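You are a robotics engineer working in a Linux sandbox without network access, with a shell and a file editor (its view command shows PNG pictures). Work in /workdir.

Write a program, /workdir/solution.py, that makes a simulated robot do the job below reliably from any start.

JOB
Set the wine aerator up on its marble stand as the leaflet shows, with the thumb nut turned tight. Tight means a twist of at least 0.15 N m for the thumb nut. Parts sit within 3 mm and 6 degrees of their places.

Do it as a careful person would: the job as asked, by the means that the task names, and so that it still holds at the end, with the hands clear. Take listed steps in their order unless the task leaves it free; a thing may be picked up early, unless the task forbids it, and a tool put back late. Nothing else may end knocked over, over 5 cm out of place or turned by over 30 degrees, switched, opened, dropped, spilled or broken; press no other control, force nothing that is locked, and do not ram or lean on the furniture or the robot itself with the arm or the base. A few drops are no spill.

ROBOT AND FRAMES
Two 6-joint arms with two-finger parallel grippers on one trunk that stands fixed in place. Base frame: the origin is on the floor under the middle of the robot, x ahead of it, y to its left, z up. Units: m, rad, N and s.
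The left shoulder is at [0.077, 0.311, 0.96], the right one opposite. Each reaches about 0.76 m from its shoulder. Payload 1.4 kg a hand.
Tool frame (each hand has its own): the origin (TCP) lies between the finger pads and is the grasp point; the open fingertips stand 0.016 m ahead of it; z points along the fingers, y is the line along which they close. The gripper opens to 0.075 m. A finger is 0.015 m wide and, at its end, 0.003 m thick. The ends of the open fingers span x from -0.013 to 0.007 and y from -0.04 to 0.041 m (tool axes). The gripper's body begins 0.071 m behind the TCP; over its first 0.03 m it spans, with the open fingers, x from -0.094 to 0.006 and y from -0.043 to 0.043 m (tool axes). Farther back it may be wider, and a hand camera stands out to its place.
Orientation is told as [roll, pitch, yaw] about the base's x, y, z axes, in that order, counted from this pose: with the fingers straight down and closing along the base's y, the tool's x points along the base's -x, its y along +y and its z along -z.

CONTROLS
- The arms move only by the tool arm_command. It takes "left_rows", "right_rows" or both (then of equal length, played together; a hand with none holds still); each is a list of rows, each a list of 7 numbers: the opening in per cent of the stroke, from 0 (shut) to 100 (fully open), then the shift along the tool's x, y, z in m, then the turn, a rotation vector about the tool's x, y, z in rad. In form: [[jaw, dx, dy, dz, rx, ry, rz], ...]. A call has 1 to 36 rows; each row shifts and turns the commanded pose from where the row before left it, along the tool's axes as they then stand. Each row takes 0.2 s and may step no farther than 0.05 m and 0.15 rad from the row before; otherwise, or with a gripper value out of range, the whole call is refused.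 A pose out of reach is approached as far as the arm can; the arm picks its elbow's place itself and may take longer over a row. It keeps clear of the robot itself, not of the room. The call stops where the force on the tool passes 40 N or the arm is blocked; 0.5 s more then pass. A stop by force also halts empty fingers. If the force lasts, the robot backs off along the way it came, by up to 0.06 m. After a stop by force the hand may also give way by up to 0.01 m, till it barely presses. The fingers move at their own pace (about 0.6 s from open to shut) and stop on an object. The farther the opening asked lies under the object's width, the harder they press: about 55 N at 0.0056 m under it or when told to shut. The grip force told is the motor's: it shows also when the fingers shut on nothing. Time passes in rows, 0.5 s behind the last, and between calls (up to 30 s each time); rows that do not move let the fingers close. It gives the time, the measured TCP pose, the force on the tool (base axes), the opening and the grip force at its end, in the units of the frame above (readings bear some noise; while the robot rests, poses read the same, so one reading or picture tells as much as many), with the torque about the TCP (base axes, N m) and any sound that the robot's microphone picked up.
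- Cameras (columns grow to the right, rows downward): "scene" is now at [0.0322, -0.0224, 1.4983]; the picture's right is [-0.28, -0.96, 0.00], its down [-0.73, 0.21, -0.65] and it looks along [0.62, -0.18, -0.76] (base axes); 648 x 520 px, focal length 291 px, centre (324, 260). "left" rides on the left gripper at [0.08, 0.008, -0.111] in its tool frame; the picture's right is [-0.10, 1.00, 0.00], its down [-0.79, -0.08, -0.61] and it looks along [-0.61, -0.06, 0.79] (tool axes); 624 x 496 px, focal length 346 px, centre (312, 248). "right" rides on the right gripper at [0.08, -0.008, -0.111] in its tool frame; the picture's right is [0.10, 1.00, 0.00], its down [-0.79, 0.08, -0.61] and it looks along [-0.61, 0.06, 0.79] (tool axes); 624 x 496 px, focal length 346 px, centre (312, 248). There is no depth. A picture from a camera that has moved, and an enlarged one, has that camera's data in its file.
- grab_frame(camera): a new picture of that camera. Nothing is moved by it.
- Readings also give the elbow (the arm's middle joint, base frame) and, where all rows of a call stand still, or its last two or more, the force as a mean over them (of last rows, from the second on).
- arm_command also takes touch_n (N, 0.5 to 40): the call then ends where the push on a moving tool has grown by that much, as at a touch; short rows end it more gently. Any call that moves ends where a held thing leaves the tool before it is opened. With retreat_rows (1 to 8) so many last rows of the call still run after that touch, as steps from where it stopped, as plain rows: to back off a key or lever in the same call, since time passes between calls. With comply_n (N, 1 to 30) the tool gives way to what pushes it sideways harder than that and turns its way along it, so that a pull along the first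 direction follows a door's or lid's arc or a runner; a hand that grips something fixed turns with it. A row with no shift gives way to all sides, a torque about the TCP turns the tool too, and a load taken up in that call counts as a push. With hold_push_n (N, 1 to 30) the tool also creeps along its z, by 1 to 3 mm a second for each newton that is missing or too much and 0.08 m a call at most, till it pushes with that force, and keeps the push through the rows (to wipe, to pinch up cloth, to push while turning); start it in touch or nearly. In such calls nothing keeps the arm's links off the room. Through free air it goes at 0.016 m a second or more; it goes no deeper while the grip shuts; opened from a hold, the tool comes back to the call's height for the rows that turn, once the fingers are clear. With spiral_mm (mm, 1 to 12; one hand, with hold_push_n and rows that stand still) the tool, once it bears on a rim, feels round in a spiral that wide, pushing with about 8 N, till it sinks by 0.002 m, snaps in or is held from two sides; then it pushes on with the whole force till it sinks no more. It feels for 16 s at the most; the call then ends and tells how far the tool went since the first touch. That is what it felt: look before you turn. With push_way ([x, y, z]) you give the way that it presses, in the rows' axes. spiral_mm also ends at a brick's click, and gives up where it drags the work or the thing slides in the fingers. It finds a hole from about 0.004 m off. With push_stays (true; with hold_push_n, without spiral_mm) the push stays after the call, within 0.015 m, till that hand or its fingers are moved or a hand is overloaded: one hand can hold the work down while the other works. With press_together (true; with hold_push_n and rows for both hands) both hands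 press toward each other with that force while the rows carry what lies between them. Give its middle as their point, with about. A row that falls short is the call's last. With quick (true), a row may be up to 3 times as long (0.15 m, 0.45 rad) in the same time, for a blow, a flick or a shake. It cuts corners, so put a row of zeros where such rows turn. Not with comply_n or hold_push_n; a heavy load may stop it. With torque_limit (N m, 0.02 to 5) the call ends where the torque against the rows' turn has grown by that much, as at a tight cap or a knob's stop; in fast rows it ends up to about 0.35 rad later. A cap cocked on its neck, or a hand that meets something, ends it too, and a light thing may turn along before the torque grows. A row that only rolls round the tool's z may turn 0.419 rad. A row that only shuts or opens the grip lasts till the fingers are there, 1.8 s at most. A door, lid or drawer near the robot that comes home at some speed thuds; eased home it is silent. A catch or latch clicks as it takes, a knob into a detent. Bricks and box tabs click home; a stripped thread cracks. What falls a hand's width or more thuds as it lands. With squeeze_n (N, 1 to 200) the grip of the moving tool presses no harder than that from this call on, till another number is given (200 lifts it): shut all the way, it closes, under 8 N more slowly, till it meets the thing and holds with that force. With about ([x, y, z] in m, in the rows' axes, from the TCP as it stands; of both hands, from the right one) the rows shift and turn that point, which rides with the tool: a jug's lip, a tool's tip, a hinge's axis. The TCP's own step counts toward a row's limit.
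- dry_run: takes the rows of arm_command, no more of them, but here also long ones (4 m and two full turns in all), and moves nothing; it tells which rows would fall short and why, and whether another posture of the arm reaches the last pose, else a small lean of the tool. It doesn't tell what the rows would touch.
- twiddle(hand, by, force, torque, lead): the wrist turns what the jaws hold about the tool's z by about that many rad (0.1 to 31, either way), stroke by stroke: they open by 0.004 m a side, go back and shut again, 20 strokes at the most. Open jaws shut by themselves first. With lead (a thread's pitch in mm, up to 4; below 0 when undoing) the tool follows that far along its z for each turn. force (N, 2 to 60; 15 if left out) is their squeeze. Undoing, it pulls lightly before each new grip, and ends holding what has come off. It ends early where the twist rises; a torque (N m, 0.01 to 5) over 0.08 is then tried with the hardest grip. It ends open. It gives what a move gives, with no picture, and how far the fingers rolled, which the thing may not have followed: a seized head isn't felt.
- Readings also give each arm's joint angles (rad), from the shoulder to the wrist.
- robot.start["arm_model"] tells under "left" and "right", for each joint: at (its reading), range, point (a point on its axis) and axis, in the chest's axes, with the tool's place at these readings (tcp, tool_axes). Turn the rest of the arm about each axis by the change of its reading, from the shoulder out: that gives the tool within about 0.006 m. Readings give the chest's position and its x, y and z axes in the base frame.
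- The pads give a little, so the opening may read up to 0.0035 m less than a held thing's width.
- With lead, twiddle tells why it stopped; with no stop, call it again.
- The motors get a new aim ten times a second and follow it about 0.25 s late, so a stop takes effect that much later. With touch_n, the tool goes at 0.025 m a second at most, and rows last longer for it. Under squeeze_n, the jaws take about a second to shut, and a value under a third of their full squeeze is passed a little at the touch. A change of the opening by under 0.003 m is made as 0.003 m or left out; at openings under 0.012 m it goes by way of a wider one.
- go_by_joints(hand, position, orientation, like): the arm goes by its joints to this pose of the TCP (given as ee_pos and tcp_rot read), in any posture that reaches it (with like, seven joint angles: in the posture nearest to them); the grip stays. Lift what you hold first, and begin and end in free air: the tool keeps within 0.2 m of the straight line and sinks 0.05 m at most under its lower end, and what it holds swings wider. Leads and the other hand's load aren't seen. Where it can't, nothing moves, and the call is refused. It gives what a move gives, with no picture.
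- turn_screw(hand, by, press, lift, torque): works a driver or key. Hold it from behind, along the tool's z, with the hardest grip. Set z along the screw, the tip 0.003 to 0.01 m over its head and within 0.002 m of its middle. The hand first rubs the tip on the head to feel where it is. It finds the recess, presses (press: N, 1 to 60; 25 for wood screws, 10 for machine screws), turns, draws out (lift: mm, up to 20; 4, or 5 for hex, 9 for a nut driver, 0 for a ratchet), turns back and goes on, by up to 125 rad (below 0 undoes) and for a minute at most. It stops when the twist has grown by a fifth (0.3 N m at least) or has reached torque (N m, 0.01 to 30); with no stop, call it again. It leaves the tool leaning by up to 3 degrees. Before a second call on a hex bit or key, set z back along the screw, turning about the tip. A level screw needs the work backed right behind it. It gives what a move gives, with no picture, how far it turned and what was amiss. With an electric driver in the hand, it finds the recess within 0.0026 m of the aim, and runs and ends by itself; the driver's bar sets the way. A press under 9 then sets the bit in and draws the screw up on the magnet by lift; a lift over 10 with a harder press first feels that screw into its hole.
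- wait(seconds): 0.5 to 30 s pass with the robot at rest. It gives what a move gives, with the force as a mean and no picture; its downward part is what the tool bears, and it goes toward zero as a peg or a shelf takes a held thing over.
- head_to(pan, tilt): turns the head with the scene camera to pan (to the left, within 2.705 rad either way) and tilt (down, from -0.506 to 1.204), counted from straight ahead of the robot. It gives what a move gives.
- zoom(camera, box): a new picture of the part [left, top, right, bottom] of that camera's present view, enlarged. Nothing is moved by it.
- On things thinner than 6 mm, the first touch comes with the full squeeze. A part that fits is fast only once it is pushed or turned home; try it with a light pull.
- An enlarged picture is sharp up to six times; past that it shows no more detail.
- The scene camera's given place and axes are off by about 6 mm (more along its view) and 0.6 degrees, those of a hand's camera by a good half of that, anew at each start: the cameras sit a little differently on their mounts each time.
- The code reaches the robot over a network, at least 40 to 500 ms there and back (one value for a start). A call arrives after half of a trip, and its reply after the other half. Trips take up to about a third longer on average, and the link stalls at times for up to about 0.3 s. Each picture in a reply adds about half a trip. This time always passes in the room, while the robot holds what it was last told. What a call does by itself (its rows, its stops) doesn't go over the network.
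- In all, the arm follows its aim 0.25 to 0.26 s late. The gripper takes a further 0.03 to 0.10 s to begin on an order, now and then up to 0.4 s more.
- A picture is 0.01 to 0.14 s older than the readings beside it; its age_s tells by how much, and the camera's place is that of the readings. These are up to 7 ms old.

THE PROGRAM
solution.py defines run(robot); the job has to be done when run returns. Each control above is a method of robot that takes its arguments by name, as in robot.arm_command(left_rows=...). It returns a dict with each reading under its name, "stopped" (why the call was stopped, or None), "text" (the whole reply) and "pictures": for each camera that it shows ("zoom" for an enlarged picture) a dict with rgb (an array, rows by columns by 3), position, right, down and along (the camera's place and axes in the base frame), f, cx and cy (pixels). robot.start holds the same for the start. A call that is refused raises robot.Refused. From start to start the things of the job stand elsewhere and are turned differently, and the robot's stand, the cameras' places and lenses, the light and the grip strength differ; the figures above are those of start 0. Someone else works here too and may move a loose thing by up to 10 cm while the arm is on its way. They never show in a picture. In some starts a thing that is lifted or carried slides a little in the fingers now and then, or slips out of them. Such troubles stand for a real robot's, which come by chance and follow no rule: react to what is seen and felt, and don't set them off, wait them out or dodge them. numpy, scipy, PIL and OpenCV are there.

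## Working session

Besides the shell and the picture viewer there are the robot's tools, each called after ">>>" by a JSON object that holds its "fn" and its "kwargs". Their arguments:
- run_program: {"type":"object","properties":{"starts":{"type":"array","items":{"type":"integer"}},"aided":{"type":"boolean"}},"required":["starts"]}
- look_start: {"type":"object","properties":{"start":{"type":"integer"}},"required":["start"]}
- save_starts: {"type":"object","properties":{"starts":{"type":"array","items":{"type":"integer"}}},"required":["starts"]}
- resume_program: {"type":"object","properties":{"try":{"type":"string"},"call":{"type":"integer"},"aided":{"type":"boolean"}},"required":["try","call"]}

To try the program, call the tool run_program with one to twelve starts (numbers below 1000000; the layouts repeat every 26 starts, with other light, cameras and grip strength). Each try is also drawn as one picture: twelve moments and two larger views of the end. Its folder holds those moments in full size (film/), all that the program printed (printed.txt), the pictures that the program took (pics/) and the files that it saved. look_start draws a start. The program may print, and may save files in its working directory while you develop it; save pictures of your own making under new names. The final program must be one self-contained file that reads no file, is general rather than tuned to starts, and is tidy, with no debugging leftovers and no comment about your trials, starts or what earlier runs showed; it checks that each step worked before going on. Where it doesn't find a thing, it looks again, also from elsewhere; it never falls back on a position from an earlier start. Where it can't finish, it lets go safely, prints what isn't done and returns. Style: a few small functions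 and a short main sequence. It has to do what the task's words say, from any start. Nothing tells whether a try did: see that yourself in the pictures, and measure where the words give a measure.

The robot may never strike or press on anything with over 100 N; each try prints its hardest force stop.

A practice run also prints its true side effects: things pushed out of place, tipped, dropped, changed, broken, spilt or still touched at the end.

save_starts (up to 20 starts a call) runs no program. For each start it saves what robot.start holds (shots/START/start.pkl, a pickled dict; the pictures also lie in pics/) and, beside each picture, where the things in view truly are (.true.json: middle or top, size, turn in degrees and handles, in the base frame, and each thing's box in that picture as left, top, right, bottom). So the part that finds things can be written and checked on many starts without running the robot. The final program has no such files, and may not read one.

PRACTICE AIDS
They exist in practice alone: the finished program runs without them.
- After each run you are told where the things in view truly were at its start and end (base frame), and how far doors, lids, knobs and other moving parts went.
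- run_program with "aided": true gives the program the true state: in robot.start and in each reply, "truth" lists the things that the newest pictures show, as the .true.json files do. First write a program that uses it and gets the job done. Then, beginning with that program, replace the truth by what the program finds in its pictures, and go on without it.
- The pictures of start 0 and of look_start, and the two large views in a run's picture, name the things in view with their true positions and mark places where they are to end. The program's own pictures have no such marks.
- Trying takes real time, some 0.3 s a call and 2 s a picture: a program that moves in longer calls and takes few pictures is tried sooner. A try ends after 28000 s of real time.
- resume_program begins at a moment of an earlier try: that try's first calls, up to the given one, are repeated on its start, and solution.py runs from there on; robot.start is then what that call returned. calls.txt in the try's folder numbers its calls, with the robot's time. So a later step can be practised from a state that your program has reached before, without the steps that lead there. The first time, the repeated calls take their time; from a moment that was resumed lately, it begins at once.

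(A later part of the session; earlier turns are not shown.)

```bash
cd /workdir && ls && wc -l geo.py parts.py arms.py seeing.py cell.py job.py doc.txt && cat job.py
```

```text
__pycache__
arms.py
build.py
cell.py
dev.py
doc.txt
drops.sh
ed.py
emu.py
geo.py
harness.py
held.py
ins.py
job.py
kin.py
logs.py
mis.sh
mont.py
nut.py
nut2.py
nut3.py
old
parts.py
pics
plot.py
resid.py
runs
seeing.py
shots
slides.py
solution.py
start0
strokes.py
stub.py
t3.py
t4.py
t5.py
t6.py
tmp
tr.sh
upg.py
viz.py
wall.py
  327 geo.py
   39 parts.py
  271 arms.py
  145 seeing.py
  282 cell.py
  313 job.py
    5 doc.txt
 1382 total
from cell import *

TWIST, PITCH = 0.25, 0.00125


# ---------------------------------------------------------------- choosing grasps

def blindness(cell, hand, part, poses):
    """The share of the camera's lines of sight to a part that other things cut off, at and before tool poses."""
    starts = np.outer([-.3, 0, .3], (0, part.width, 0))[:, None, None]
    eyes = hand.mount[:3, 3] - np.outer([0, 0.055], UP)
    sight = carry(poses, (starts + (eyes[:, None] - starts) * np.linspace(.2, .9, 8)[:, None]).reshape(-1, 3))
    free = np.min([thing.distance(sight) for thing in cell.seen[1:] if thing is not part], 0)
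    return np.exp(-free.reshape(-1, 6, 8).min(2) / 0.006).mean(1)


def rate(cell, hand, part, poses, rise):
    """The cost of gripping or releasing at tool poses: by room, reach and view, and by how near they are to a miss."""
    ways = np.array([poses, backed(poses, .02), backed(poses), lifted(poses, rise / 2), lifted(poses, rise + .01)])
    q, obstacles = hand.joints(ways), cell.obstacles(hand, part, cell.other(hand))
    slack, cost = hand.arm.slack(q).min(0), np.full(poses.shape[:-2], np.inf)
    near = slack > 0.04
    gaps = hand.clearances(q[:, near], part.opening, obstacles)
    cost[near] = np.where(gaps.min((0, 1)) > 0.0005, np.exp(-gaps / 0.007).max(1).sum(0), np.inf)
    cost[near] += 1.5 * blindness(cell, hand, part, poses[near]) ** 2
    cost += sum(np.exp(-norm((poses - miss) * [2, 2, 2, 10], axis=(-2, -1)) ** 2) for miss in hand.misses)
    return cost + np.exp(-slack / 0.15) + 0.1 * abs(q[0, ..., 4] - np.pi / 2) + 0.1 * abs(q[0, ..., 5])


def rate_grasps(cell, hand, part, pose, spun=False):
    """The cost of each of a part's grasps when it is at a pose; if spun, at its best turn about its axis."""
    cost = rate(cell, hand, part, pose @ part.grasps, part.rise)
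    return cost.min(0) + 0 * part.grasps[..., 0, 0] if spun and part.round else cost


def free_spots(cell, part):
    """Poses in which a part could be set down: on the board, clear of the other things, or the aerator in its holder."""
    if part is cell.aerator and cell.holder in cell.seen:
        return lifted(cell.holder.pose, [0.003])
    spots = RNG.uniform([-.22, -.07, 0], [.22, .06, 0], (4000, 3))
    spots = frame(spots) @ spin(RNG.uniform(0, 2 * np.pi, len(spots))) @ frame(part.shape.middle * [-1, -1, 0])
    aboard = (abs(carry(spots, part.shape.hull)[..., :2]) < [.247, .097]).all((1, 2))
    spots = cell.board.pose @ spots[aboard]
    room = [thing.distance(carry(spots, part.shape.hull)).min(1) for thing in cell.seen if thing not in (part, cell.board)]
    return spots[np.min(room, 0) > 0.02][:60]


def plan(cell, part):
    """The best hand and grasp for taking a part to its place, and the spot for a new grasp on the way if it needs one."""
    takes = {hand: rate_grasps(cell, hand, part, part.pose) for hand in cell.hands}
    gives = {hand: rate_grasps(cell, hand, part, part.home, True) for hand in cell.hands}
    options = [(takes[hand] + gives[hand], hand, None) for hand in cell.hands]
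    if min(cost.min() for cost, *_ in options) > 5:
        for spot in free_spots(cell, part):
            there = {hand: rate_grasps(cell, hand, part, spot) for hand in cell.hands}
            onward = min((there[hand] + gives[hand]).min() for hand in cell.hands)
            options += [(takes[hand] + (there[hand].min(0) if part.round else there[hand]) + onward, hand, spot)
                        for hand in cell.hands]
    cost, hand, spot = min(options, key=lambda option: option[0].min())
    if not np.isfinite(cost.min()):
        raise Mishap(f'the {part.name} cannot be gripped where it lies')
    note('plan', part.name, hand.side, cost.min(), np.unravel_index(cost.argmin(), cost.shape), spot is not None)  # dev
    return hand, part.grasps.reshape(-1, 4, 4)[cost.argmin()], spot


def best_target(cell, hand, part, targets):
    """Of some poses, each turned about its axis if the held part is round, the one at which it is best set down."""
    targets = (targets[..., None, :, :] @ spin(YAWS if part.round else YAWS[:1])).reshape(-1, 4, 4)
    cost = rate(cell, hand, part, targets @ inv(part.local), part.rise)
    if not np.isfinite(cost).any():
        raise Mishap(f'the {part.name} does not lie well in the hand')
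    return targets[cost.argmin()]


def stroke_of(cell, hand):
    """The grasps on the seated nut along the longest clockwise stroke that a hand can make."""
    post = cell.nut.home
    facing = angle(UP, post[:3, 0], post[:3, 3] - hand.arm.points[0])
    kinds = grasps(facing + np.radians(np.arange(70, -71, -5)), np.radians([33, 40, 47, 54]), [0.005])
    fine = (rate(cell, hand, cell.nut, post @ kinds, 0.01) < 2.5) & (hand.arm.slack(hand.joints(post @ kinds)) > 0.2)
    runs = [run for k in range(kinds.shape[1])
            for run in np.split(kinds[:, k], 1 + np.flatnonzero(np.diff(fine[:, k])))[int(~fine[0, k])::2]]
    return max(runs, key=len, default=[])


# ---------------------------------------------------------------- handling

def approach(cell, hand, part, grasp):
    """Takes a hand, with open fingers, to a little way before a grasp."""
    hand.open_to(part.opening if hand.calibrated else 0.075)
    go_to(cell, hand, backed(part.pose @ grasp))
    hand.open_to(part.opening)


def measure(cell, hand, part, shift, twist):
    """Measures a loose or held part with a hand's camera, and with more care if it leans or has moved."""
    with suppress(Mishap):
        if examine(cell, hand, {part: (shift, twist)}).covered or part is hand.load or likelihood(part.pose) > 0.96:
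            return
    study(cell, hand, part)
    examine(cell, hand, {part: (0.002, 0.03)})


def pick(cell, part):
    """Takes a part up; gives the hand, and the spot for a new grasp if it needs one."""
    if part.local is None:
        raise Mishap(f'the {part.name} is not to be seen')
    hand, grasp, spot = plan(cell, part)
    for _ in range(3):
        approach(cell, hand, part, grasp)
        measure(cell, hand, part, 0.007, 0.15)
        near = norm(offset(hand.pose, backed(part.pose @ grasp)) * np.repeat([30, 3], 3)) < 1
        if near and rate(cell, hand, part, part.pose @ grasp[None], part.rise)[0] < 5:
            break
        hand, grasp, spot = plan(cell, part)
    for length in (0.04, 0.012):
        hand.slide(backed(part.pose @ grasp, length), within=0.002)
        examine(cell, hand, {part: (0.0015, 0.03)})
    hand.slide(part.pose @ grasp, 0.006, 0.001)
    hand.grip(0, squeeze_n=part.squeeze)
    note('gripped', hand.gap)  # dev
    if abs(hand.gap - part.width) > 0.005:
        hand.grip(part.opening)
        raise Mishap(f'the fingers missed the {part.name}')
    part.put(part.pose, hand)
    hand.load, hand.strikes = part, 0
    hand.slide(lifted(hand.pose, part.rise), tries=1)
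    return hand, spot


def align(cell, hand, part, shift=0.001):
    """Measures the held part against its base; gives the tool pose that has it in its place."""
    doubts = {part.base: (0.0007, 0.01), cell.stand: (shift, 5 * shift), part: (0.001, 0.03)}
    examine(cell, hand, doubts, np.r_[part.hull, carry(part.home, part.shape.hull)])
    goal = part.spun(part.home) @ inv(part.local)
    note('  left', offset(part.pose, goal @ part.local))  # dev
    return goal


def bring(cell, hand, part):
    """Brings a held part to just over the mouth of its seat; gives the tool pose that has it in its place."""
    hand.travel(lifted(best_target(cell, hand, part, part.home), part.rise + 0.01) @ inv(part.local), cell.obstacles(hand))
    goal = align(cell, hand, part, 0.003)
    for height in part.over:
        for _ in range(3):
            hand.slide(lifted(goal, height), 0.006, 0, 1)
            goal = align(cell, hand, part)
            left = offset(part.pose, lifted(goal, height) @ part.local)
            if norm(left * [1, 1, .3, .04, .04, .04]) < (0.0012 if height == part.over[-1] else 0.002):
                break
    return goal


def insert(cell, hand, part, goal):
    """Lowers a part into its seat step by step, and wiggles it where it catches."""
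    for height in part.inside:
        hand.slide(lifted(goal, height), 0.004, 0, 1)
        for attempt in range(5):
            goal = align(cell, hand, part)
            left = offset(part.pose, lifted(goal, height) @ part.local)
            if norm(left[:2]) > 0.0045 or norm(left[3:]) > 0.1:
                raise Mishap(f'the {part.name} has caught on its seat')
            if left[2] > -0.002 - 0.0003 * attempt:
                break
            if attempt == 4:
                raise Mishap(f'the {part.name} does not go in')
            hand.wiggle((left[:3] * [.5, .5, 1]).clip(-0.001, 0.001), min(0.002 + 0.001 * attempt, -left[2]))


def release(hand, parent=None):
    part, hand.load = hand.load, None
    part.put(part.pose, parent)
    hand.grip(part.opening)
    hand.slide(backed(hand.pose), tries=1)


def set_down(cell, hand, spots):
    """Sets the held part down at the best of some spots."""
    part = hand.load
    target = best_target(cell, hand, part, spots)
    hand.travel(lifted(target, part.rise) @ inv(part.local), cell.obstacles(hand))
    for height in (0.4 * part.rise, 0):
        with suppress(Mishap):
            examine(cell, hand, {part: (0.001, 0.03)})
        hand.slide(lifted(part.spun(target), height) @ inv(part.local), 0.005, 0.002)
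    release(hand)


def mount(cell, part):
    """Takes a part to its place; sets it down instead if it needs a new grasp or this one has failed twice."""
    hand, spot = (part.parent, None) if part.parent in cell.hands else pick(cell, part)
    if hand.strikes > 1:
        return set_down(cell, hand, free_spots(cell, part))
    measure(cell, hand, part, 0.002, 0.05)
    if spot is not None:
        return set_down(cell, hand, spot)
    insert(cell, hand, part, bring(cell, hand, part))
    release(hand, part.base)
    examine(cell, hand, {cell.stand: (0.001, 0.005), part: (0.002, 0.03)}, part.hull)
    check_seat(part)
    for hand in cell.hands:
        hand.misses.clear()


def watch_nut(cell, hand, shift=0.001):
    """Measures the nut on its stud; gives the way that it has yet to go."""
    examine(cell, hand, {cell.stand: (shift, 5 * shift), cell.ring_arm: (0.0002, 0.01), cell.nut: (0.001, 0.005)},
            cell.nut.hull)
    return check_seat(cell.nut)


def tighten(cell):
    """Turns the nut down, stroke by stroke, till it has twice stood up to the twist."""
    nut = cell.nut
    hand, stroke = max(((hand, stroke_of(cell, hand)) for hand in cell.hands), key=lambda option: len(option[1]))
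    if len(stroke) < 10:
        raise Mishap('the thumb nut is out of reach')
    sink = PITCH * np.arange(len(stroke)) / 72
    approach(cell, hand, nut, stroke[0])
    watch_nut(cell, hand, 0.003)
    hand.slide(backed(nut.pose @ stroke[0], 0.015))
    first, stops = watch_nut(cell, hand), 0
    note('stroke', hand.side, len(stroke), stroke[0])  # dev
    hand.slide(nut.pose @ stroke[0], 0.006)
    for count in range(900 // (len(stroke) - 5)):
        for run_up in stroke[2], stroke[4]:
            hand.follow(hand.joints(nut.pose @ run_up[None]), 0.025)
        hand.grip(0, squeeze_n=200)
        stopped = hand.follow(hand.joints(lifted(nut.pose @ stroke[5:], -2 * sink[1:-4])), 0.025, torque_limit=TWIST)
        hand.grip(nut.width + 0.012)
        height = watch_nut(cell, hand)
        cell.threaded |= height < min(first, nut.thread) - 0.0015
        stops = stops + 1 if stopped and 'torque' in stopped and height < 0.001 else 0
        if stops == 2:
            cell.tight, cell.ring_arm.local = True, cell.ring_arm.place
            return hand.slide(backed(hand.pose), tries=1)
        reached = np.argmin(norm(rotvec(inv(hand.pose) @ nut.pose @ stroke), axis=1))
        if why := hand.follow(hand.joints(nut.pose @ stroke[reached::-1]), 0.033):
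            raise Mishap(why)
        watch_nut(cell, hand)
    raise Mishap('the thumb nut does not get tight')


def withdraw(cell, hand):
    """Takes a hand clear of the work after a mishap, with what it still holds, and notes where it was."""
    part, hand.strikes = hand.load, hand.strikes + 1
    hand.misses.append(hand.pose)
    hand.command(np.eye(4)[None])
    if part and abs(hand.gap - part.width) > 0.008:
        part.parent = part.local = hand.load = None
    if hand.load:
        off = offset(part.home, part.pose)
        if norm(off[:2]) < 0.02 and off[2] < part.rise:
            hand.slide(lifted(hand.pose, part.rise - off[2]), 0.006)
    elif norm(offset(hand.pose, hand.rest)) > 0.1:
        if hand.jaw == 0:
            hand.grip(hand.gap + 0.015)
        for goal in (backed(hand.pose, 0.04), lifted(backed(hand.pose, 0.04), 0.04)):
            if hand.arm.slack(hand.joints(goal)) > 0:
                hand.slide(goal, tries=1)


# ---------------------------------------------------------------- the job

def undone(cell):
    """The steps that are left, in the leaflet's order."""
    steps = [(f'place the {part.name}', not part.mounted, partial(mount, cell, part)) for part in cell.parts]
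    steps.insert(3, ('tighten the thumb nut', not cell.tight, partial(tighten, cell)))
    return [(words, step) for words, left, step in steps if left]


def advance(cell):
    """Checks the work and does the next step; tells whether it has found the job done."""
    take_stock(cell)
    checkpoint(cell)  # dev
    for _, step in (steps := undone(cell))[:1]:
        step()
    return not steps


def let_go(cell):
    """Sets down what a hand still holds, and takes both hands clear."""
    for hand in cell.hands:
        if hand.load:
            set_down(cell, hand, free_spots(cell, hand.load))
    park(cell)
    return True


def attempt(cell, action):
    """Gives what an action gives, or takes the hands clear if it fails."""
    try:
        return action(cell)
    except (Mishap, cell.head.robot.Refused, np.linalg.LinAlgError) as mishap:
        print('A step failed:', mishap)
        note('MISHAP', mishap)  # dev
        for hand in cell.hands:
            with suppress(Mishap):
                withdraw(cell, hand)


def run(robot):
    cell = Cell(robot)
    for _ in range(30):
        if attempt(cell, advance):
            return
        if len(cell.hands[0].misses) >= 9:
            break
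    any(attempt(cell, let_go) for _ in range(3))
    print('Not done:', ', '.join(words for words, _ in undone(cell)) or 'the last check')


def checkpoint(cell): pass  # dev
```

```bash
cd /workdir; cat drops.sh mis.sh; ./drops.sh 024; ./mis.sh 024
```

```text
#!/bin/bash
# drops.sh run: the true motion at every drop or stop
for d in /workdir/runs/$1_start*; do grep -B3 "move.*\(left the tool\|passed its limit\|blocked\)" $d/trace.txt | grep "TRUE\|stopped" | sed "s/^/$(basename $d | cut -c10-) /; s/  */ /g; s/ d \[.*deg F/ F/; s/; the commanded.*//; s/(the readings.*//" | cut -c1-150; done
#!/bin/bash
# mis.sh run: mishaps, escalations and stops of each start
for d in /workdir/runs/$1_start*; do echo "== $(basename $d)"; grep "MISHAP\|MISSED\|stopped\|Traceback\|Error" $d/trace.txt | sed 's/sway.*deg//; s/move \(left\|right\).*gap/gap/; s/  */ /g' | cut -c1-${2:-130}; done
55 [24 34s] move right 3 F [ 0.2 0.8 -0.6] T [0. 0.04 0.01] gap 0.0295 stopped in row 3 (right hand): the held thing left the tool
61 [25 40s] move right 3 F [-0.9 -0.8 0.5] T [-0.03 0.03 -0.06] gap 0.0299 stopped in row 3 (right hand): the held thing left the tool
61 [117 176s] move left 3 F [ 0.4 0.1 -0.5] T [0. 0.02 0.02] gap 0 stopped in row 3 (left hand): the held thing left the tool
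== 024_start55
[24 34s] gap 0.0295 stopped in row 3 (right hand): the held thing left the tool; the commanded pose is now the measured one
[24 34s] MISHAP stopped in row 3 (right hand): the held thing left the tool; the commanded pose is now the measured one
[340 569s] gap 0.0265 stopped in row 16 (right hand): the torque grew by the amount asked; the commanded pose is now the measured 
[348 581s] gap 0.0267 stopped in row 3 (right hand): the torque grew by the amount asked; the commanded pose is now the measured o
[356 590s] gap 0.0267 stopped in row 3 (right hand): the torque grew by the amount asked; the commanded pose is now the measured o
[364 599s] gap 0.0265 stopped in row 3 (right hand): the torque grew by the amount asked; the commanded pose is now the measured o
[372 608s] gap 0.0265 stopped in row 3 (right hand): the torque grew by the amount asked; the commanded pose is now the measured o
[380 617s] gap 0.0265 stopped in row 3 (right hand): the torque grew by the amount asked; the commanded pose is now the measured o
[388 633s] gap 0.0268 stopped in row 19 (right hand): the torque grew by the amount asked; the commanded pose is now the measured 
== 024_start57
[128 163s] fit left x3.0 stand0.62 arm0.87 nut0.19 MISSED
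[129 163s] fit left x2.3 stand0.63 arm0.86 nut0.26 MISSED
[129 163s] MISHAP the thumb nut is not where it was
[136 171s] fit scene x6.0 nut0.20 MISSED
[137 171s] fit scene x6.0 nut0.37 MISSED
[353 518s] gap 0.0266 stopped in row 14 (left hand): the torque grew by the amount asked; the commanded pose is now the measured o
[361 527s] gap 0.0266 stopped in row 2 (left hand): the torque grew by the amount asked; the commanded pose is now the measured on
[369 536s] gap 0.0266 stopped in row 4 (left hand): the torque grew by the amount asked; the commanded pose is now the measured on
[377 545s] gap 0.0266 stopped in row 3 (left hand): the torque grew by the amount asked; the commanded pose is now the measured on
[385 553s] gap 0.0264 stopped in row 3 (left hand): the torque grew by the amount asked; the commanded pose is now the measured on
[393 562s] gap 0.0264 stopped in row 4 (left hand): the torque grew by the amount asked; the commanded pose is now the measured on
[401 571s] gap 0.0264 stopped in row 5 (left hand): the torque grew by the amount asked; the commanded pose is now the measured on
== 024_start59
[344 581s] gap 0.0266 stopped in row 7 (left hand): the torque grew by the amount asked; the commanded pose is now the measured on
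[352 592s] gap 0.0266 stopped in row 3 (left hand): the torque grew by the amount asked; the commanded pose is now the measured on
[360 602s] gap 0.0266 stopped in row 3 (left hand): the torque grew by the amount asked; the commanded pose is now the measured on
[368 612s] gap 0.0266 stopped in row 3 (left hand): the torque grew by the amount asked; the commanded pose is now the measured on
[376 622s] gap 0.0266 stopped in row 3 (left hand): the torque grew by the amount asked; the commanded pose is now the measured on
[384 636s] gap 0.0266 stopped in row 14 (left hand): the torque grew by the amount asked; the commanded pose is now the measured o
[394 658s] fit left x3.0 stand0.57 arm0.37 nut0.87 MISSED
== 024_start61
[25 40s] gap 0.0299 stopped in row 3 (right hand): the held thing left the tool; the commanded pose is now the measured one
[25 40s] MISHAP stopped in row 3 (right hand): the held thing left the tool; the commanded pose is now the measured one
[117 176s] gap 0 stopped in row 3 (left hand): the held thing left the tool; the commanded pose is now the measured one
[117 176s] MISHAP stopped in row 3 (left hand): the held thing left the tool; the commanded pose is now the measured one
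[347 622s] gap 0.0266 stopped in row 17 (left hand): the torque grew by the amount asked; the commanded pose is now the measured o
[355 635s] gap 0.0266 stopped in row 3 (left hand): the torque grew by the amount asked; the commanded pose is now the measured on
[363 645s] gap 0.0267 stopped in row 3 (left hand): the torque grew by the amount asked; the commanded pose is now the measured on
[371 656s] gap 0.0266 stopped in row 3 (left hand): the torque grew by the amount asked; the commanded pose is now the measured on
[379 666s] gap 0.0266 stopped in row 4 (left hand): the torque grew by the amount asked; the commanded pose is now the measured on
[387 678s] gap 0.0266 stopped in row 5 (left hand): the torque grew by the amount asked; the commanded pose is now the measured on
```

```bash
cd /workdir && cat arms.py cell.py
```

```text
from parts import *

JOINTS = [0, 1, 3, 4, 5, 6]
WORK = np.array([0.5, 0, 0.85])


def pointing(yaw, tilt):
    """The tool's rotation with the fingers tilted from straight down toward a compass direction."""
    return turn(np.multiply.outer(yaw, UP)) @ turn(np.multiply.outer(tilt, (0, -1, 0))) @ np.diag([-1., 1, -1])


def angle(axis, a, b):
    """The turn about an axis that leads from direction a to direction b."""
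    return np.arctan2(np.cross(a, b) @ axis, (a * b).sum(-1) - (a @ axis) * (b @ axis))


class Arm:
    """An arm's kinematics, for one posture or many: a swivel, three parallel hinges and a two-joint wrist."""

    def __init__(self, start, side):
        model = start['arm_model'][side]
        chest = frame(start['chest position'], np.transpose(start['chest axes']))
        self.zero, self.limits = np.array(model['at'])[JOINTS], np.array(model['range'])[JOINTS].T
        self.points = carry(chest, model['point'])[JOINTS]
        self.axes = unit(np.array(model['axis'])[JOINTS] @ chest[:3, :3].T)
        self.tool = chest @ frame(model['tcp'], Rotation.from_matrix(np.transpose(model['tool_axes'])).as_matrix())
        self.wrist = self.points[5] + self.axes[5] * ((self.points[4] - self.points[5]) @ self.axes[5])

    def links(self, q):
        motions = [np.eye(4)]
        for point, axis, change in zip(self.points, self.axes, np.moveaxis(q - self.zero, -1, 0)):
            motions.append(motions[-1] @ about(point, np.multiply.outer(change, axis)))
        return motions[1:]

    def pose(self, q):
        return self.links(q)[-1] @ self.tool

    def jacobian(self, q):
        links = self.links(q)
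        axes = np.array([T[:3, :3] @ axis for T, axis in zip(links, self.axes)])
        levers = self.pose(q)[:3, 3] - [carry(T, point) for T, point in zip(links, self.points)]
        return np.c_[np.cross(axes, levers), axes].T

    def solve(self, T):
        """The joint angles for tool poses; a pose that is too far off gets a straight elbow."""
        (swivel, hinge, _, _, nod, roll), (foot, shoulder, elbow, carpus, _, _) = self.axes, self.points
        turned = lambda axis, by: turn(np.multiply.outer(by, axis))
        M = T @ inv(self.tool)
        d1 = angle(swivel, self.wrist - foot, carry(M, self.wrist) - foot)
        M = about(foot, np.multiply.outer(-d1, swivel)) @ M
        way, level = M[..., :3, :3] @ roll, np.cross(hinge, nod)
        level *= np.sign(level @ roll)
        d5 = angle(nod, roll, level) + np.arcsin(np.clip(way @ np.cross(nod, level), -1, 1))
        pitch = angle(hinge, turned(nod, d5) @ roll, way)
        d6 = angle(roll, nod, inv(turned(hinge, pitch) @ turned(nod, d5)) @ M[..., :3, :3] @ nod)
        reach = carry(M, self.wrist) + turned(hinge, pitch) @ (carpus - self.wrist) - shoulder
        upper, fore = elbow - shoulder, carpus - elbow
        bend = ((reach ** 2).sum(-1) - upper @ upper - fore @ fore) / (2 * norm(upper) * norm(fore))
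        d3 = np.arccos(np.clip(bend, -1, 1)) - angle(hinge, upper, fore)
        d2 = angle(hinge, upper + turned(hinge, d3) @ fore, reach)
        q = self.zero + np.stack([d1, d2, d3, pitch - d2 - d3, d5, d6], -1)
        middle = self.limits.mean(0)
        return middle + (q - middle + np.pi) % (2 * np.pi) - np.pi

    def slack(self, q):
        """How far the postures keep from the joints' limits and from a straight elbow."""
        return np.minimum(q - self.limits[0] - [0, 0, .5, 0, 0, 0], self.limits[1] - q).min(-1)


class Mishap(Exception):
    """A step did not go as planned."""


class Thing:
    """A shape at a pose, which may ride on another thing or on a hand."""

    ROCKS = False

    def __init__(self, name, shape, parent=None, local=None):
        self.name, self.shape, self.parent, self.local = name, shape, parent, local

    @property
    def pose(self):
        return self.local if self.parent is None else self.parent.pose @ self.local

    @property
    def middle(self):
        return carry(self.pose, self.shape.middle)

    @property
    def hull(self):
        return carry(self.pose, self.shape.hull)

    def put(self, pose, parent=None):
        self.parent, self.local = parent, pose if parent is None else inv(parent.pose) @ pose

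    def distance(self, points):
        return self.shape.distance(carry(inv(self.pose), points))

    def play(self, shift, twist):
        """How it may have moved by about so much, as far as what it rests on allows."""
        return Play(self.middle, (shift, shift, 0), (0, 0, twist))

    def attitudes(self):
        """The ways in which it may rest."""
        return [np.eye(4)]


class Hand:
    """An arm and its gripper, moved in true poses: a Kalman filter learns how these differ from the readings."""

    ZOOM = 3
    # The expected errors of the six joints and of the arm's place and attitude, and how they drift with travel.
    ERRORS = np.repeat([0.035, 0.008, 0.012], [6, 3, 3])
    DRIFT = np.repeat([0.004, 0.0005, 0.001], [6, 3, 3])

    def __init__(self, robot, side):
        self.robot, self.side, self.arm = robot, side, Arm(robot.start, side)
        self.errors, self.doubt = np.zeros(12), np.diag(self.ERRORS ** 2)
        self.jaw, self.load, self.calibrated = 100., None, False
        self.misses, self.strikes = [], 0
        self.read(robot.start)
        self.lens = robot.start['pictures'][side]
        self.told_mount = self.mount = inv(self.reading) @ camera_pose(self.lens)
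        self.looked_from = self.q

    def read(self, reply):
        rotation = Rotation.from_euler('xyz', reply[self.side + '_tcp_rot']).as_matrix() @ pointing(0, 0)
        self.reading, self.gap = frame(reply[self.side + '_ee_pos'], rotation), reply[self.side + '_finger_gap']

    @property
    def footing(self):
        return frame(self.errors[6:9]) @ about(WORK, self.errors[9:])

    @property
    def q(self):
        return self.arm.solve(self.reading) + self.errors[:6]

    @property
    def pose(self):
        return self.footing @ self.arm.pose(self.q)

    @property
    def gripper(self):
        return [Thing('gripper', shape, self, frame((0, side * self.gap / 2, 0))) for side, shape in (*FINGERS.items(), (0, PALM))]

    def joints(self, poses):
        return self.arm.solve(inv(self.footing) @ poses)

    def sway(self):
        """The play that the tool's true pose has now."""
        travel, self.looked_from = min(norm(self.q - self.looked_from), 2), self.q
        self.doubt = self.doubt + np.diag(self.DRIFT ** 2) * (travel + 0.02)
        play = Play(self.pose[:3, 3])
        H = np.c_[self.arm.jacobian(self.q), np.eye(6)]
        H[:3, 9:] = np.cross(np.eye(3), play.pivot - WORK).T
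        play.scale = np.linalg.cholesky(H @ self.doubt @ H.T)
        self.gain = self.doubt @ H.T @ inv(play.scale).T
        return play

    def learn(self, play):
        self.errors = self.errors + self.gain @ play.x
        self.doubt = self.doubt - self.gain @ (np.eye(6) - play.doubt) @ self.gain.T

    def balls(self, q, gap, loaded=False):
        """Middles and radii of balls that enclose the arm, in each of many postures."""
        links = [self.footing @ T for T in self.arm.links(q)]
        elbow, carpus = (carry(links[k], self.arm.points[k]) for k in (2, 3))
        forearm = elbow[..., None, :] + np.linspace(0, 1, 5)[:, None] * (carpus - elbow)[..., None, :]
        motor = carry(links[3], [1.4 * self.arm.points[4] - 0.4 * self.arm.wrist])
        finger = FINGER_POINTS + [0, gap / 2, 0]
        load = carry(self.load.local, self.load.shape.hull) if loaded and self.load else np.zeros((0, 3))
        points = np.r_[finger, finger * [1, -1, 1], load]
        middles = np.concatenate([forearm, motor, carry(links[-1] @ self.arm.tool, np.r_[BALLS[:, :3], points])], -2)
        return middles, np.r_[[0.055] * 5, 0.043, BALLS[:, 3], np.zeros(len(points))]

    def clearances(self, q, gap, obstacles, loaded=False):
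        """How far the arm keeps from each obstacle (first axis) in each posture."""
        middles, radii = self.balls(q, gap, loaded)
        return np.array([(thing.distance(middles) - radii).min(-1) for thing in obstacles])

    def distance(self, points):
        middles, radii = self.balls(self.q, self.gap)
        middles, radii = np.r_[middles[radii > 0], [self.pose[:3, 3]]], np.r_[radii[radii > 0], self.gap / 2 + 0.01]
        squares = (points ** 2).sum(-1, keepdims=True) - 2 * points @ middles.T + (middles ** 2).sum(-1)
        return (np.sqrt(squares.clip(0)) - radii).min(-1)

    def command(self, moves, **options):
        """Plays motions of the tool as rows; returns why they were stopped, if so."""
        rows = np.c_[np.full(len(moves), self.jaw), moves[:, :3, 3], rotvec(moves)].tolist()
        for k in range(0, len(rows), 36):
            try:
                reply = self.robot.arm_command(**{self.side + '_rows': rows[k:k + 36]}, **options)
            except self.robot.Refused as refusal:
                raise Mishap(refusal)
            self.read(reply)
            if reply['stopped']:
                return reply['stopped']

    def follow(self, postures, step, **options):
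        """Goes through the postures in rows of about the step's length, and backs off if the tool is held up."""
        q = np.r_[[self.q], postures] - self.errors[:6]
        T = self.arm.pose(q)
        moves = inv(T[:-1]) @ T[1:]
        effort = np.r_[0, np.maximum(norm(moves[:, :3, 3], axis=1), norm(rotvec(moves), axis=1) / 4).cumsum()]
        marks = np.linspace(0, effort[-1], 2 + int(effort[-1] / step))
        T = self.arm.pose(np.transpose([np.interp(marks, effort, joint) for joint in q.T]))
        moves = inv(T[:-1]) @ T[1:]
        stopped, short = self.command(moves, **options), norm(offset(self.reading, T[-1])[:3])
        if not stopped and short > 0.02:
            self.command(inv(moves[::-1][:int(short / step) + 2]))
            raise Mishap('the arm has met something')
        return stopped

    def slide(self, goal, step=0.012, within=0.003, tries=2):
        """Goes in a straight line, and makes up for what the soft joints leave undone."""
        for attempt in range(tries):
            left = offset(self.pose, goal)
            if norm(left[:3]) < within and norm(left[3:]) < 10 * within:
                break
            postures = self.joints(np.array([moved(self.pose, left * t) for t in np.linspace(.1, 1, 10)]))
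            if self.arm.slack(postures[-1]) < -0.03:
                raise Mishap('a pose is out of reach')
            if why := self.follow(postures, step):
                raise Mishap(why)

    def wiggle(self, shift, radius):
        """Shifts the tool in small level circles, which lets a caught part slip into its seat."""
        t = np.linspace(0, 1, 40)[:, None]
        circles = radius * (6 * np.minimum(t, 1 - t)).clip(0, 1) * spin(5 * np.pi * t[:, 0])[:, :3, 0]
        if why := self.follow(self.joints(frame(circles + t * shift) @ self.pose), radius):
            raise Mishap(why)

    def travel(self, goal, obstacles):
        """Goes to a pose along a short curve in joint space that is bent away from the obstacles."""
        start, end, t = self.q, self.joints(goal), np.sin(np.linspace(0, np.pi / 2, 36))[:, None] ** 2
        ends = self.clearances(np.array([start, end]), self.gap, obstacles, True).min(0)
        wanted = (ends + 0.06 * norm(end - start) * np.c_[t, 1 - t]).min(1).clip(None, 0.03)
        bends, least_slack = np.zeros((1, 2, 1, 6)), min(0.05, *self.arm.slack(np.array([start, end])))
        for spread in np.geomspace(0.25, 0.015, 9) * min(norm(end - start), 2):
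            q = start + t * (end - start) + 3 * t * (1 - t) * ((1 - t) * bends[:, 0] + t * bends[:, 1])
            gaps = self.clearances(q, self.gap, obstacles, True).min(0)
            cost = (50 * (wanted - gaps).clip(0) + 20 * (least_slack - self.arm.slack(q)).clip(0)).sum(1)
            for path, weight in (q, 0.2), (self.arm.pose(q)[..., :3, 3], 2):
                cost += weight * norm(np.diff(path, axis=1), axis=2).sum(1)
            best = np.argsort(cost)[:5]
            if len(bends) == 1 and not self.load and (gaps >= wanted - 0.002).all():
                break
            bends = np.r_[bends[best[:1]], bends[RNG.choice(best, 60)] + RNG.normal(size=(60, 2, 1, 6)) * spread]
        note('    way', (gaps[best[0]] - wanted).min(), ends, len(q))  # dev
        if (gaps[best[0]] < np.minimum(wanted / 3, ends.min() - 0.001)).any():
            raise Mishap('there is no free way')
        if why := self.follow(q[best[0]], 0.03):
            raise Mishap(why)

    def open_to(self, gap):
        """Sets the opening that the fingers take with the next move."""
        self.jaw = float(np.clip(gap / 0.075, 0, 1) * 100)

    def grip(self, gap, **options):
        self.open_to(gap)
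        self.command(np.eye(4)[None], **options)

    @property
    def rest(self):
        """A pose close before the shoulder, out of the head's view of the work."""
        foot = self.arm.points[0]
        return frame(foot + [0.17, np.sign(foot[1]) * 0.03, 0.09], pointing(np.sign(foot[1]) * 0.18, 0.25))


def note(*a): pass  # dev
from seeing import *

TABLE_HEIGHT = 0.77
PAD, FINGERTIP = np.array([-0.002, 0, 0.006]), np.array([FINGER_EDGE, 0, 0.016])
YAWS, TILTS = np.radians(np.arange(0, 360, 15)), np.radians([15, 25, 33, 40, 47])
ALL_ROUND = spin(np.radians(np.arange(0, 360, 8)))


def lifted(pose, height):
    return frame(np.multiply.outer(height, UP)) @ pose


def backed(pose, length=0.055):
    return pose @ frame(np.multiply.outer(-length, UP))


def grasps(yaws, tilts, lows):
    """Tool poses with the pads on the z axis and the fingertips at low heights, by yaw and by kind."""
    yaw, tilt, low = (grid.reshape(len(yaws), -1) for grid in np.meshgrid(yaws, tilts, lows, indexing='ij'))
    R = pointing(yaw, tilt)
    return frame(np.dstack([-(R @ PAD)[..., :2], low - (R @ FINGERTIP)[..., 2]]), R)


class Part(Thing):
    """A part with its place on a base, the heights at which it halts over and in its seat, and its grips (mm and N)."""

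    ROCKS = True

    def __init__(self, name, shape, base, place, over, inside, width, lows, squeeze=30):
        super().__init__(name, shape)
        self.base, self.place = base, frame(np.divide(place, 1000))
        self.over, self.inside = np.divide(over, 1000), np.divide(inside, 1000)
        self.width, self.opening, self.squeeze = width / 1000, min(width + 22, 75) / 1000, squeeze
        self.round, self.rise, self.thread = shape is not RING_ARM, max(self.over[0] + 0.011, 0.03), self.inside[-1]
        self.grasps = grasps(YAWS if self.round else YAWS[::6], TILTS, np.divide(lows, 1000))

    @property
    def home(self):
        return self.base.pose @ self.place

    @property
    def mounted(self):
        return self.parent is self.base

    def play(self, shift, twist):
        if isinstance(self.parent, Hand):
            tool = self.parent.pose
            return Play(tool[:3, 3], shift * np.array([1, .5, 1]), twist * np.array([.3, 1, .3]), tool[:3, :3])
        if self.mounted:
            return Play(self.pose[:3, 3], shift * np.array([.3, .3, 1]), twist)
        return Play(self.middle, shift * np.array([1, 1, .5]), twist)

    def attitudes(self):
        middle = self.shape.middle
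        if not self.round:
            return ALL_ROUND @ frame(middle * [-1, -1, 0])
        return [np.eye(4), *about(middle, 0.45 * spin(YAWS[::4])[:, :3, 0])]

    def spun(self, pose):
        """A pose, turned about the part's axis to come nearest to its present one if it is round."""
        return pose @ spin(angle(UP, np.eye(3)[0], (inv(pose) @ self.pose)[:3, 0])) if self.round else pose


def block(name, x, y, z, parent=None, turned=np.eye(4)):
    """A box to keep out of, by its bounds in mm."""
    shape = Shape(sweep([(0, 0), (0, 1)], half=(1, 1), sides=4))
    shape.blocks = np.array([[0, np.ptp(x) / 2, np.ptp(y) / 2, 0, *z]]) / 1000
    return Thing(name, shape, parent, turned @ frame((np.mean(x) / 1000, np.mean(y) / 1000, 0)))


class Cell:
    """The robot's head and hands, and all that is known of the things on the table."""

    def __init__(self, robot):
        self.head, self.hands = Head(robot), [Hand(robot, side) for side in ('left', 'right')]
        self.board, self.stand, self.holder = Thing('board', BOARD), Thing('stand', STAND), Thing('holder', HOLDER)
        self.cup = Part('drip cup', CUP, self.stand, (25, 0, 20), [9], [0], 57, [7.5])
        self.ring_arm = Part('ring arm', RING_ARM, self.stand, (-50, 0, 190), [35, 23], [13, 0], 26, [3.5, 10.5], 50)
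        self.nut = Part('thumb nut', NUT, self.stand, (-50, 0, 210), [15], [7], 28, [4, 7])
        self.aerator = Part('aerator', AERATOR, self.ring_arm, (75, 0, -52), [64, 24], [11, 0], 52.6, [66])
        self.sieve = Part('sieve', SIEVE, self.aerator, (0, 0, 86), [18], [8, 0], 53, [15.5])
        self.parts = [self.cup, self.ring_arm, self.nut, self.aerator, self.sieve]
        self.threaded = self.tight = False
        self.room = [block('table', (-900, 900), (-900, 900), (-500, -9), self.board),
                     block('leaflet', (-900, 900), (0, 900), (-100, 600), self.board,
                           frame((0, 0.105, -0.009), turn((-0.62, 0, 0)))),
                     block('shelf', (-900, 900), (280, 900), (0, 1200), self.board),
                     block('trunk', (-300, 160), (-220, 220), (0, 900))]

    @property
    def seen(self):
        return [thing for thing in (self.board, self.stand, self.holder, *self.parts) if thing.local is not None]

    @property
    def missing(self):
        return [thing for thing in (self.holder, *self.parts) if thing.local is None]

    @property
    def last(self):
        return next((part for part in self.parts[::-1] if part.mounted), None)

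    @property
    def next(self):
        return next((part for part in self.parts if not part.mounted), None)

    def other(self, hand):
        return self.hands[hand is self.hands[0]]

    def obstacles(self, hand, *but):
        return [thing for thing in (*self.seen, *self.room, self.other(hand))
                if thing is not hand.load and thing not in but]


# ---------------------------------------------------------------- finding things

def waiting_pose(cell, hand):
    """Where a hand is out of the head's view of the work: at rest, or with a load over the board's end."""
    if not hand.load:
        return hand.rest
    ends = cell.board.pose @ frame([(x, 0, 0.12) for x in (-0.27, 0.27)])
    poses = ends[np.argmin(norm(ends[:, :3, 3] - hand.rest[:3, 3], axis=1))] @ spin(YAWS) @ inv(hand.load.local)
    q = hand.joints(poses)
    room = hand.clearances(q, hand.gap, cell.obstacles(hand), True).min(0).clip(None, 0.03)
    return poses[np.argmax(100 * room + 10 * hand.arm.slack(q).clip(None, 0.3) - abs(q[:, 4] - np.pi / 2))]


def park(cell):
    for hand in cell.hands:
        if norm(offset(hand.pose, goal := waiting_pose(cell, hand))) > 0.1:
            unknown = [block('work', (380, 900), (-900, 900), (0, 1050)), cell.other(hand)]
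            hand.travel(goal, unknown if cell.board.local is None else cell.obstacles(hand))


def vantages(cell, hand, point):
    """The free poses, from the easiest on, in which a hand's camera looks down on a point."""
    poses = frame(point + 0.19 * UP, pointing(YAWS, np.radians(30)))
    poses[:, :2, 3] -= 0.17 * unit(poses[:, :2, 2])
    q = hand.joints(poses)
    room, slack = hand.clearances(q, hand.gap, cell.obstacles(hand)).min(0), hand.arm.slack(q)
    order = np.argsort(abs(q[:, 4] - np.pi / 2) - 20 * room.clip(None, 0.05) - 5 * slack.clip(None, 0.2))
    return [poses[k] for k in order if room[k] > 0.015 and slack[k] > 0.02]


def calibrate(cell, hand):
    """Shows the stand to a hand's camera, to learn how the arm and the camera differ from what they tell."""
    for pose in vantages(cell, hand, cell.stand.pose[:3, 3])[:3]:
        hand.travel(pose, cell.obstacles(hand))
        view = shoot(hand)
        look = Look(cell, hand, view, {cell.stand: Look.STILL})
        look.seek()
        look.fit()
        mount, fingers = Play(view.guess[:3, 3], (.0015, .0015, .004), .004, view.guess[:3, :3]), look.grippers[hand][:2]
        view.plays.append(mount)
        search([view], fingers, mount, look.scene)
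        if not look.fit(*fingers):
            hand.mount, hand.calibrated = inv(hand.pose) @ mount.motion() @ view.guess, True
            return look.accept()
    raise Mishap('the hand camera does not see the stand')


def go_to(cell, hand, pose):
    """Takes a hand to a pose at the work, with the other hand out of its way."""
    if norm(offset(cell.other(hand).pose, cell.other(hand).rest)) > 0.1:
        park(cell)
    if not hand.calibrated:
        calibrate(cell, hand)
    hand.travel(pose, cell.obstacles(hand))


def region(spot, half, height):
    return carry(spot, [(x * half[0], y * half[1], z) for x in (-1, 1) for y in (-1, 1) for z in (0, height)])


def find_stand(cell):
    """Searches the table for the stand: straight ahead, and then to either side."""
    for pan in (0., -0.6, 0.6):
        cell.head.aim(pan, 0.95)
        spot = spin(pan) @ frame((0.47, 0, TABLE_HEIGHT))
        view = shoot(cell.head, region(spot, (.25, .35), .03))
        seen, pose = best_fit(cell.stand, sightings(view, STAND, ALL_ROUND, spot, (.22, .3)), [])
        note('found stand', seen, pose)  # dev
        if seen > 0.5:
            cell.stand.put(pose)
            return examine(cell, cell.head, {cell.stand: (0.003, 0.03)})
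    raise Mishap('the stand is not to be seen')


def survey(cell):
    """Finds the stand and the board under it, and sets the head's camera by them."""
    find_stand(cell)
    spot, yaws = frame(cell.stand.pose[:3, 3]), spin(np.radians(np.arange(-180, 0, 2)))
    view = shoot(cell.head, region(spot, (.25, .3), 0))
    seen, pose = best_fit(cell.board, sightings(view, BOARD, yaws, spot, (.15, .15)), [cell.stand])
    note('found board', seen, pose)  # dev
    if seen < 0.5:
        raise Mishap('the board is not to be seen')
    cell.board.put(pose)
    examine(cell, cell.head, {cell.board: (0.003, 0.01), cell.stand: (0.003, 0.02)})
    cell.head.unsure = 0


def in_the_open(cell, thing, view, found):
    """Those sightings of a thing in a view that lie neither in nor wholly behind another one."""
    poses, others = np.array([pose for *_, pose in found]), [other for other in cell.seen if other is not cell.board]
    inside = np.min([other.distance(carry(poses, thing.shape.middle)) for other in others], 0) < 0.002
    points = carry(poses, thing.shape.points[::len(thing.shape.points) // 12])
    behind = hidden(view, points.reshape(-1, 3), others).reshape(len(poses), -1).mean(1) > 0.7
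    return [f for f, covered in zip(found, inside | behind) if not covered]


def find_things(cell, eye, spots, half=(.1, .15)):
    """Searches round some spots, in enlarged pictures, for what is missing, and takes the surest finds first."""
    views = [shoot(eye, region(spot, np.add(half, (.035, .01)), .04)) for spot in spots if cell.missing]
    found = {thing: {view: sightings(view, thing.shape, thing.attitudes(), spot, half) for view, spot in zip(views, spots)}
             for thing in cell.missing}
    while cell.missing:
        fits = {thing: best_fit(thing, [f for item in found[thing].items() for f in in_the_open(cell, thing, *item)], cell.seen)
                for thing in cell.missing}
        surest = max(fits, key=lambda thing: (fits[thing][0] > 0.57) * fits[thing][0] * thing.shape.span)
        note('found', surest.name, *fits[surest])  # dev
        if fits[surest][0] <= 0.57:
            return
        surest.put(fits[surest][1])


def scout(cell):
    """Searches the board with the hands' cameras for what the head does not see."""
    for x, hand in product((0.17, -0.17, 0), cell.hands):
        spot = cell.board.pose @ frame((x, 0, 0))
        for pose in RNG.permutation(vantages(cell, hand, spot[:3, 3])[:9])[:2]:
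            if cell.missing:
                go_to(cell, hand, pose)
                with suppress(Mishap):
                    examine(cell, hand, {cell.board: Look.STILL})
                find_things(cell, hand, [spot], (.1, .11))


def check_seat(part):
    """Makes sure that a part, as just measured, sits in its place; gives the height at which it stands over it."""
    off = offset(part.spun(part.home), part.pose)
    note('  seat', part.name, off)  # dev
    seated = norm(off[:2]) < 0.003 and -0.004 < off[2] < part.thread + 0.004 and norm(off[3:]) < 0.1
    part.put(part.pose, part.base if seated else None)
    if not seated:
        raise Mishap(f'the {part.name} does not sit in its place')
    height = np.clip(off[2], 0, 1.3 * part.thread)
    part.local = lifted(part.place, height) if part.round else frame(part.place[:3, 3], part.local[:3, :3])
    return height


def review(cell, thing):
    """Measures a loose thing or the part last placed anew from the head, and forgets it if it is not there."""
    try:
        examine(cell, cell.head, {thing: (0.003, 0.03)})
    except Mishap:
        thing.parent = thing.local = None
        return
    if thing in (cell.last, cell.next):
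        with suppress(Mishap):
            check_seat(thing)


def take_stock(cell):
    """Checks from the head where everything is, and searches for what has gone."""
    park(cell)
    if cell.board.local is None:
        survey(cell)
    try:
        examine(cell, cell.head, {cell.stand: (0.003, 0.03)})
    except Mishap:
        find_stand(cell)
    if any(hand.load for hand in cell.hands):
        return
    for thing in cell.seen[2:]:
        if thing.parent is None or thing is cell.last and not (thing is cell.nut and cell.threaded):
            review(cell, thing)
    find_things(cell, cell.head, [cell.board.pose @ frame((x, -0.03, 0)) for x in (-.285, -.095, .095, .285)])
    find_things(cell, cell.head, [lifted(cell.stand.pose, 0.02)], (.08, .052))
    if (part := cell.next) in cell.missing:
        part.put(part.home, part.base)
        review(cell, part)
    scout(cell)
```

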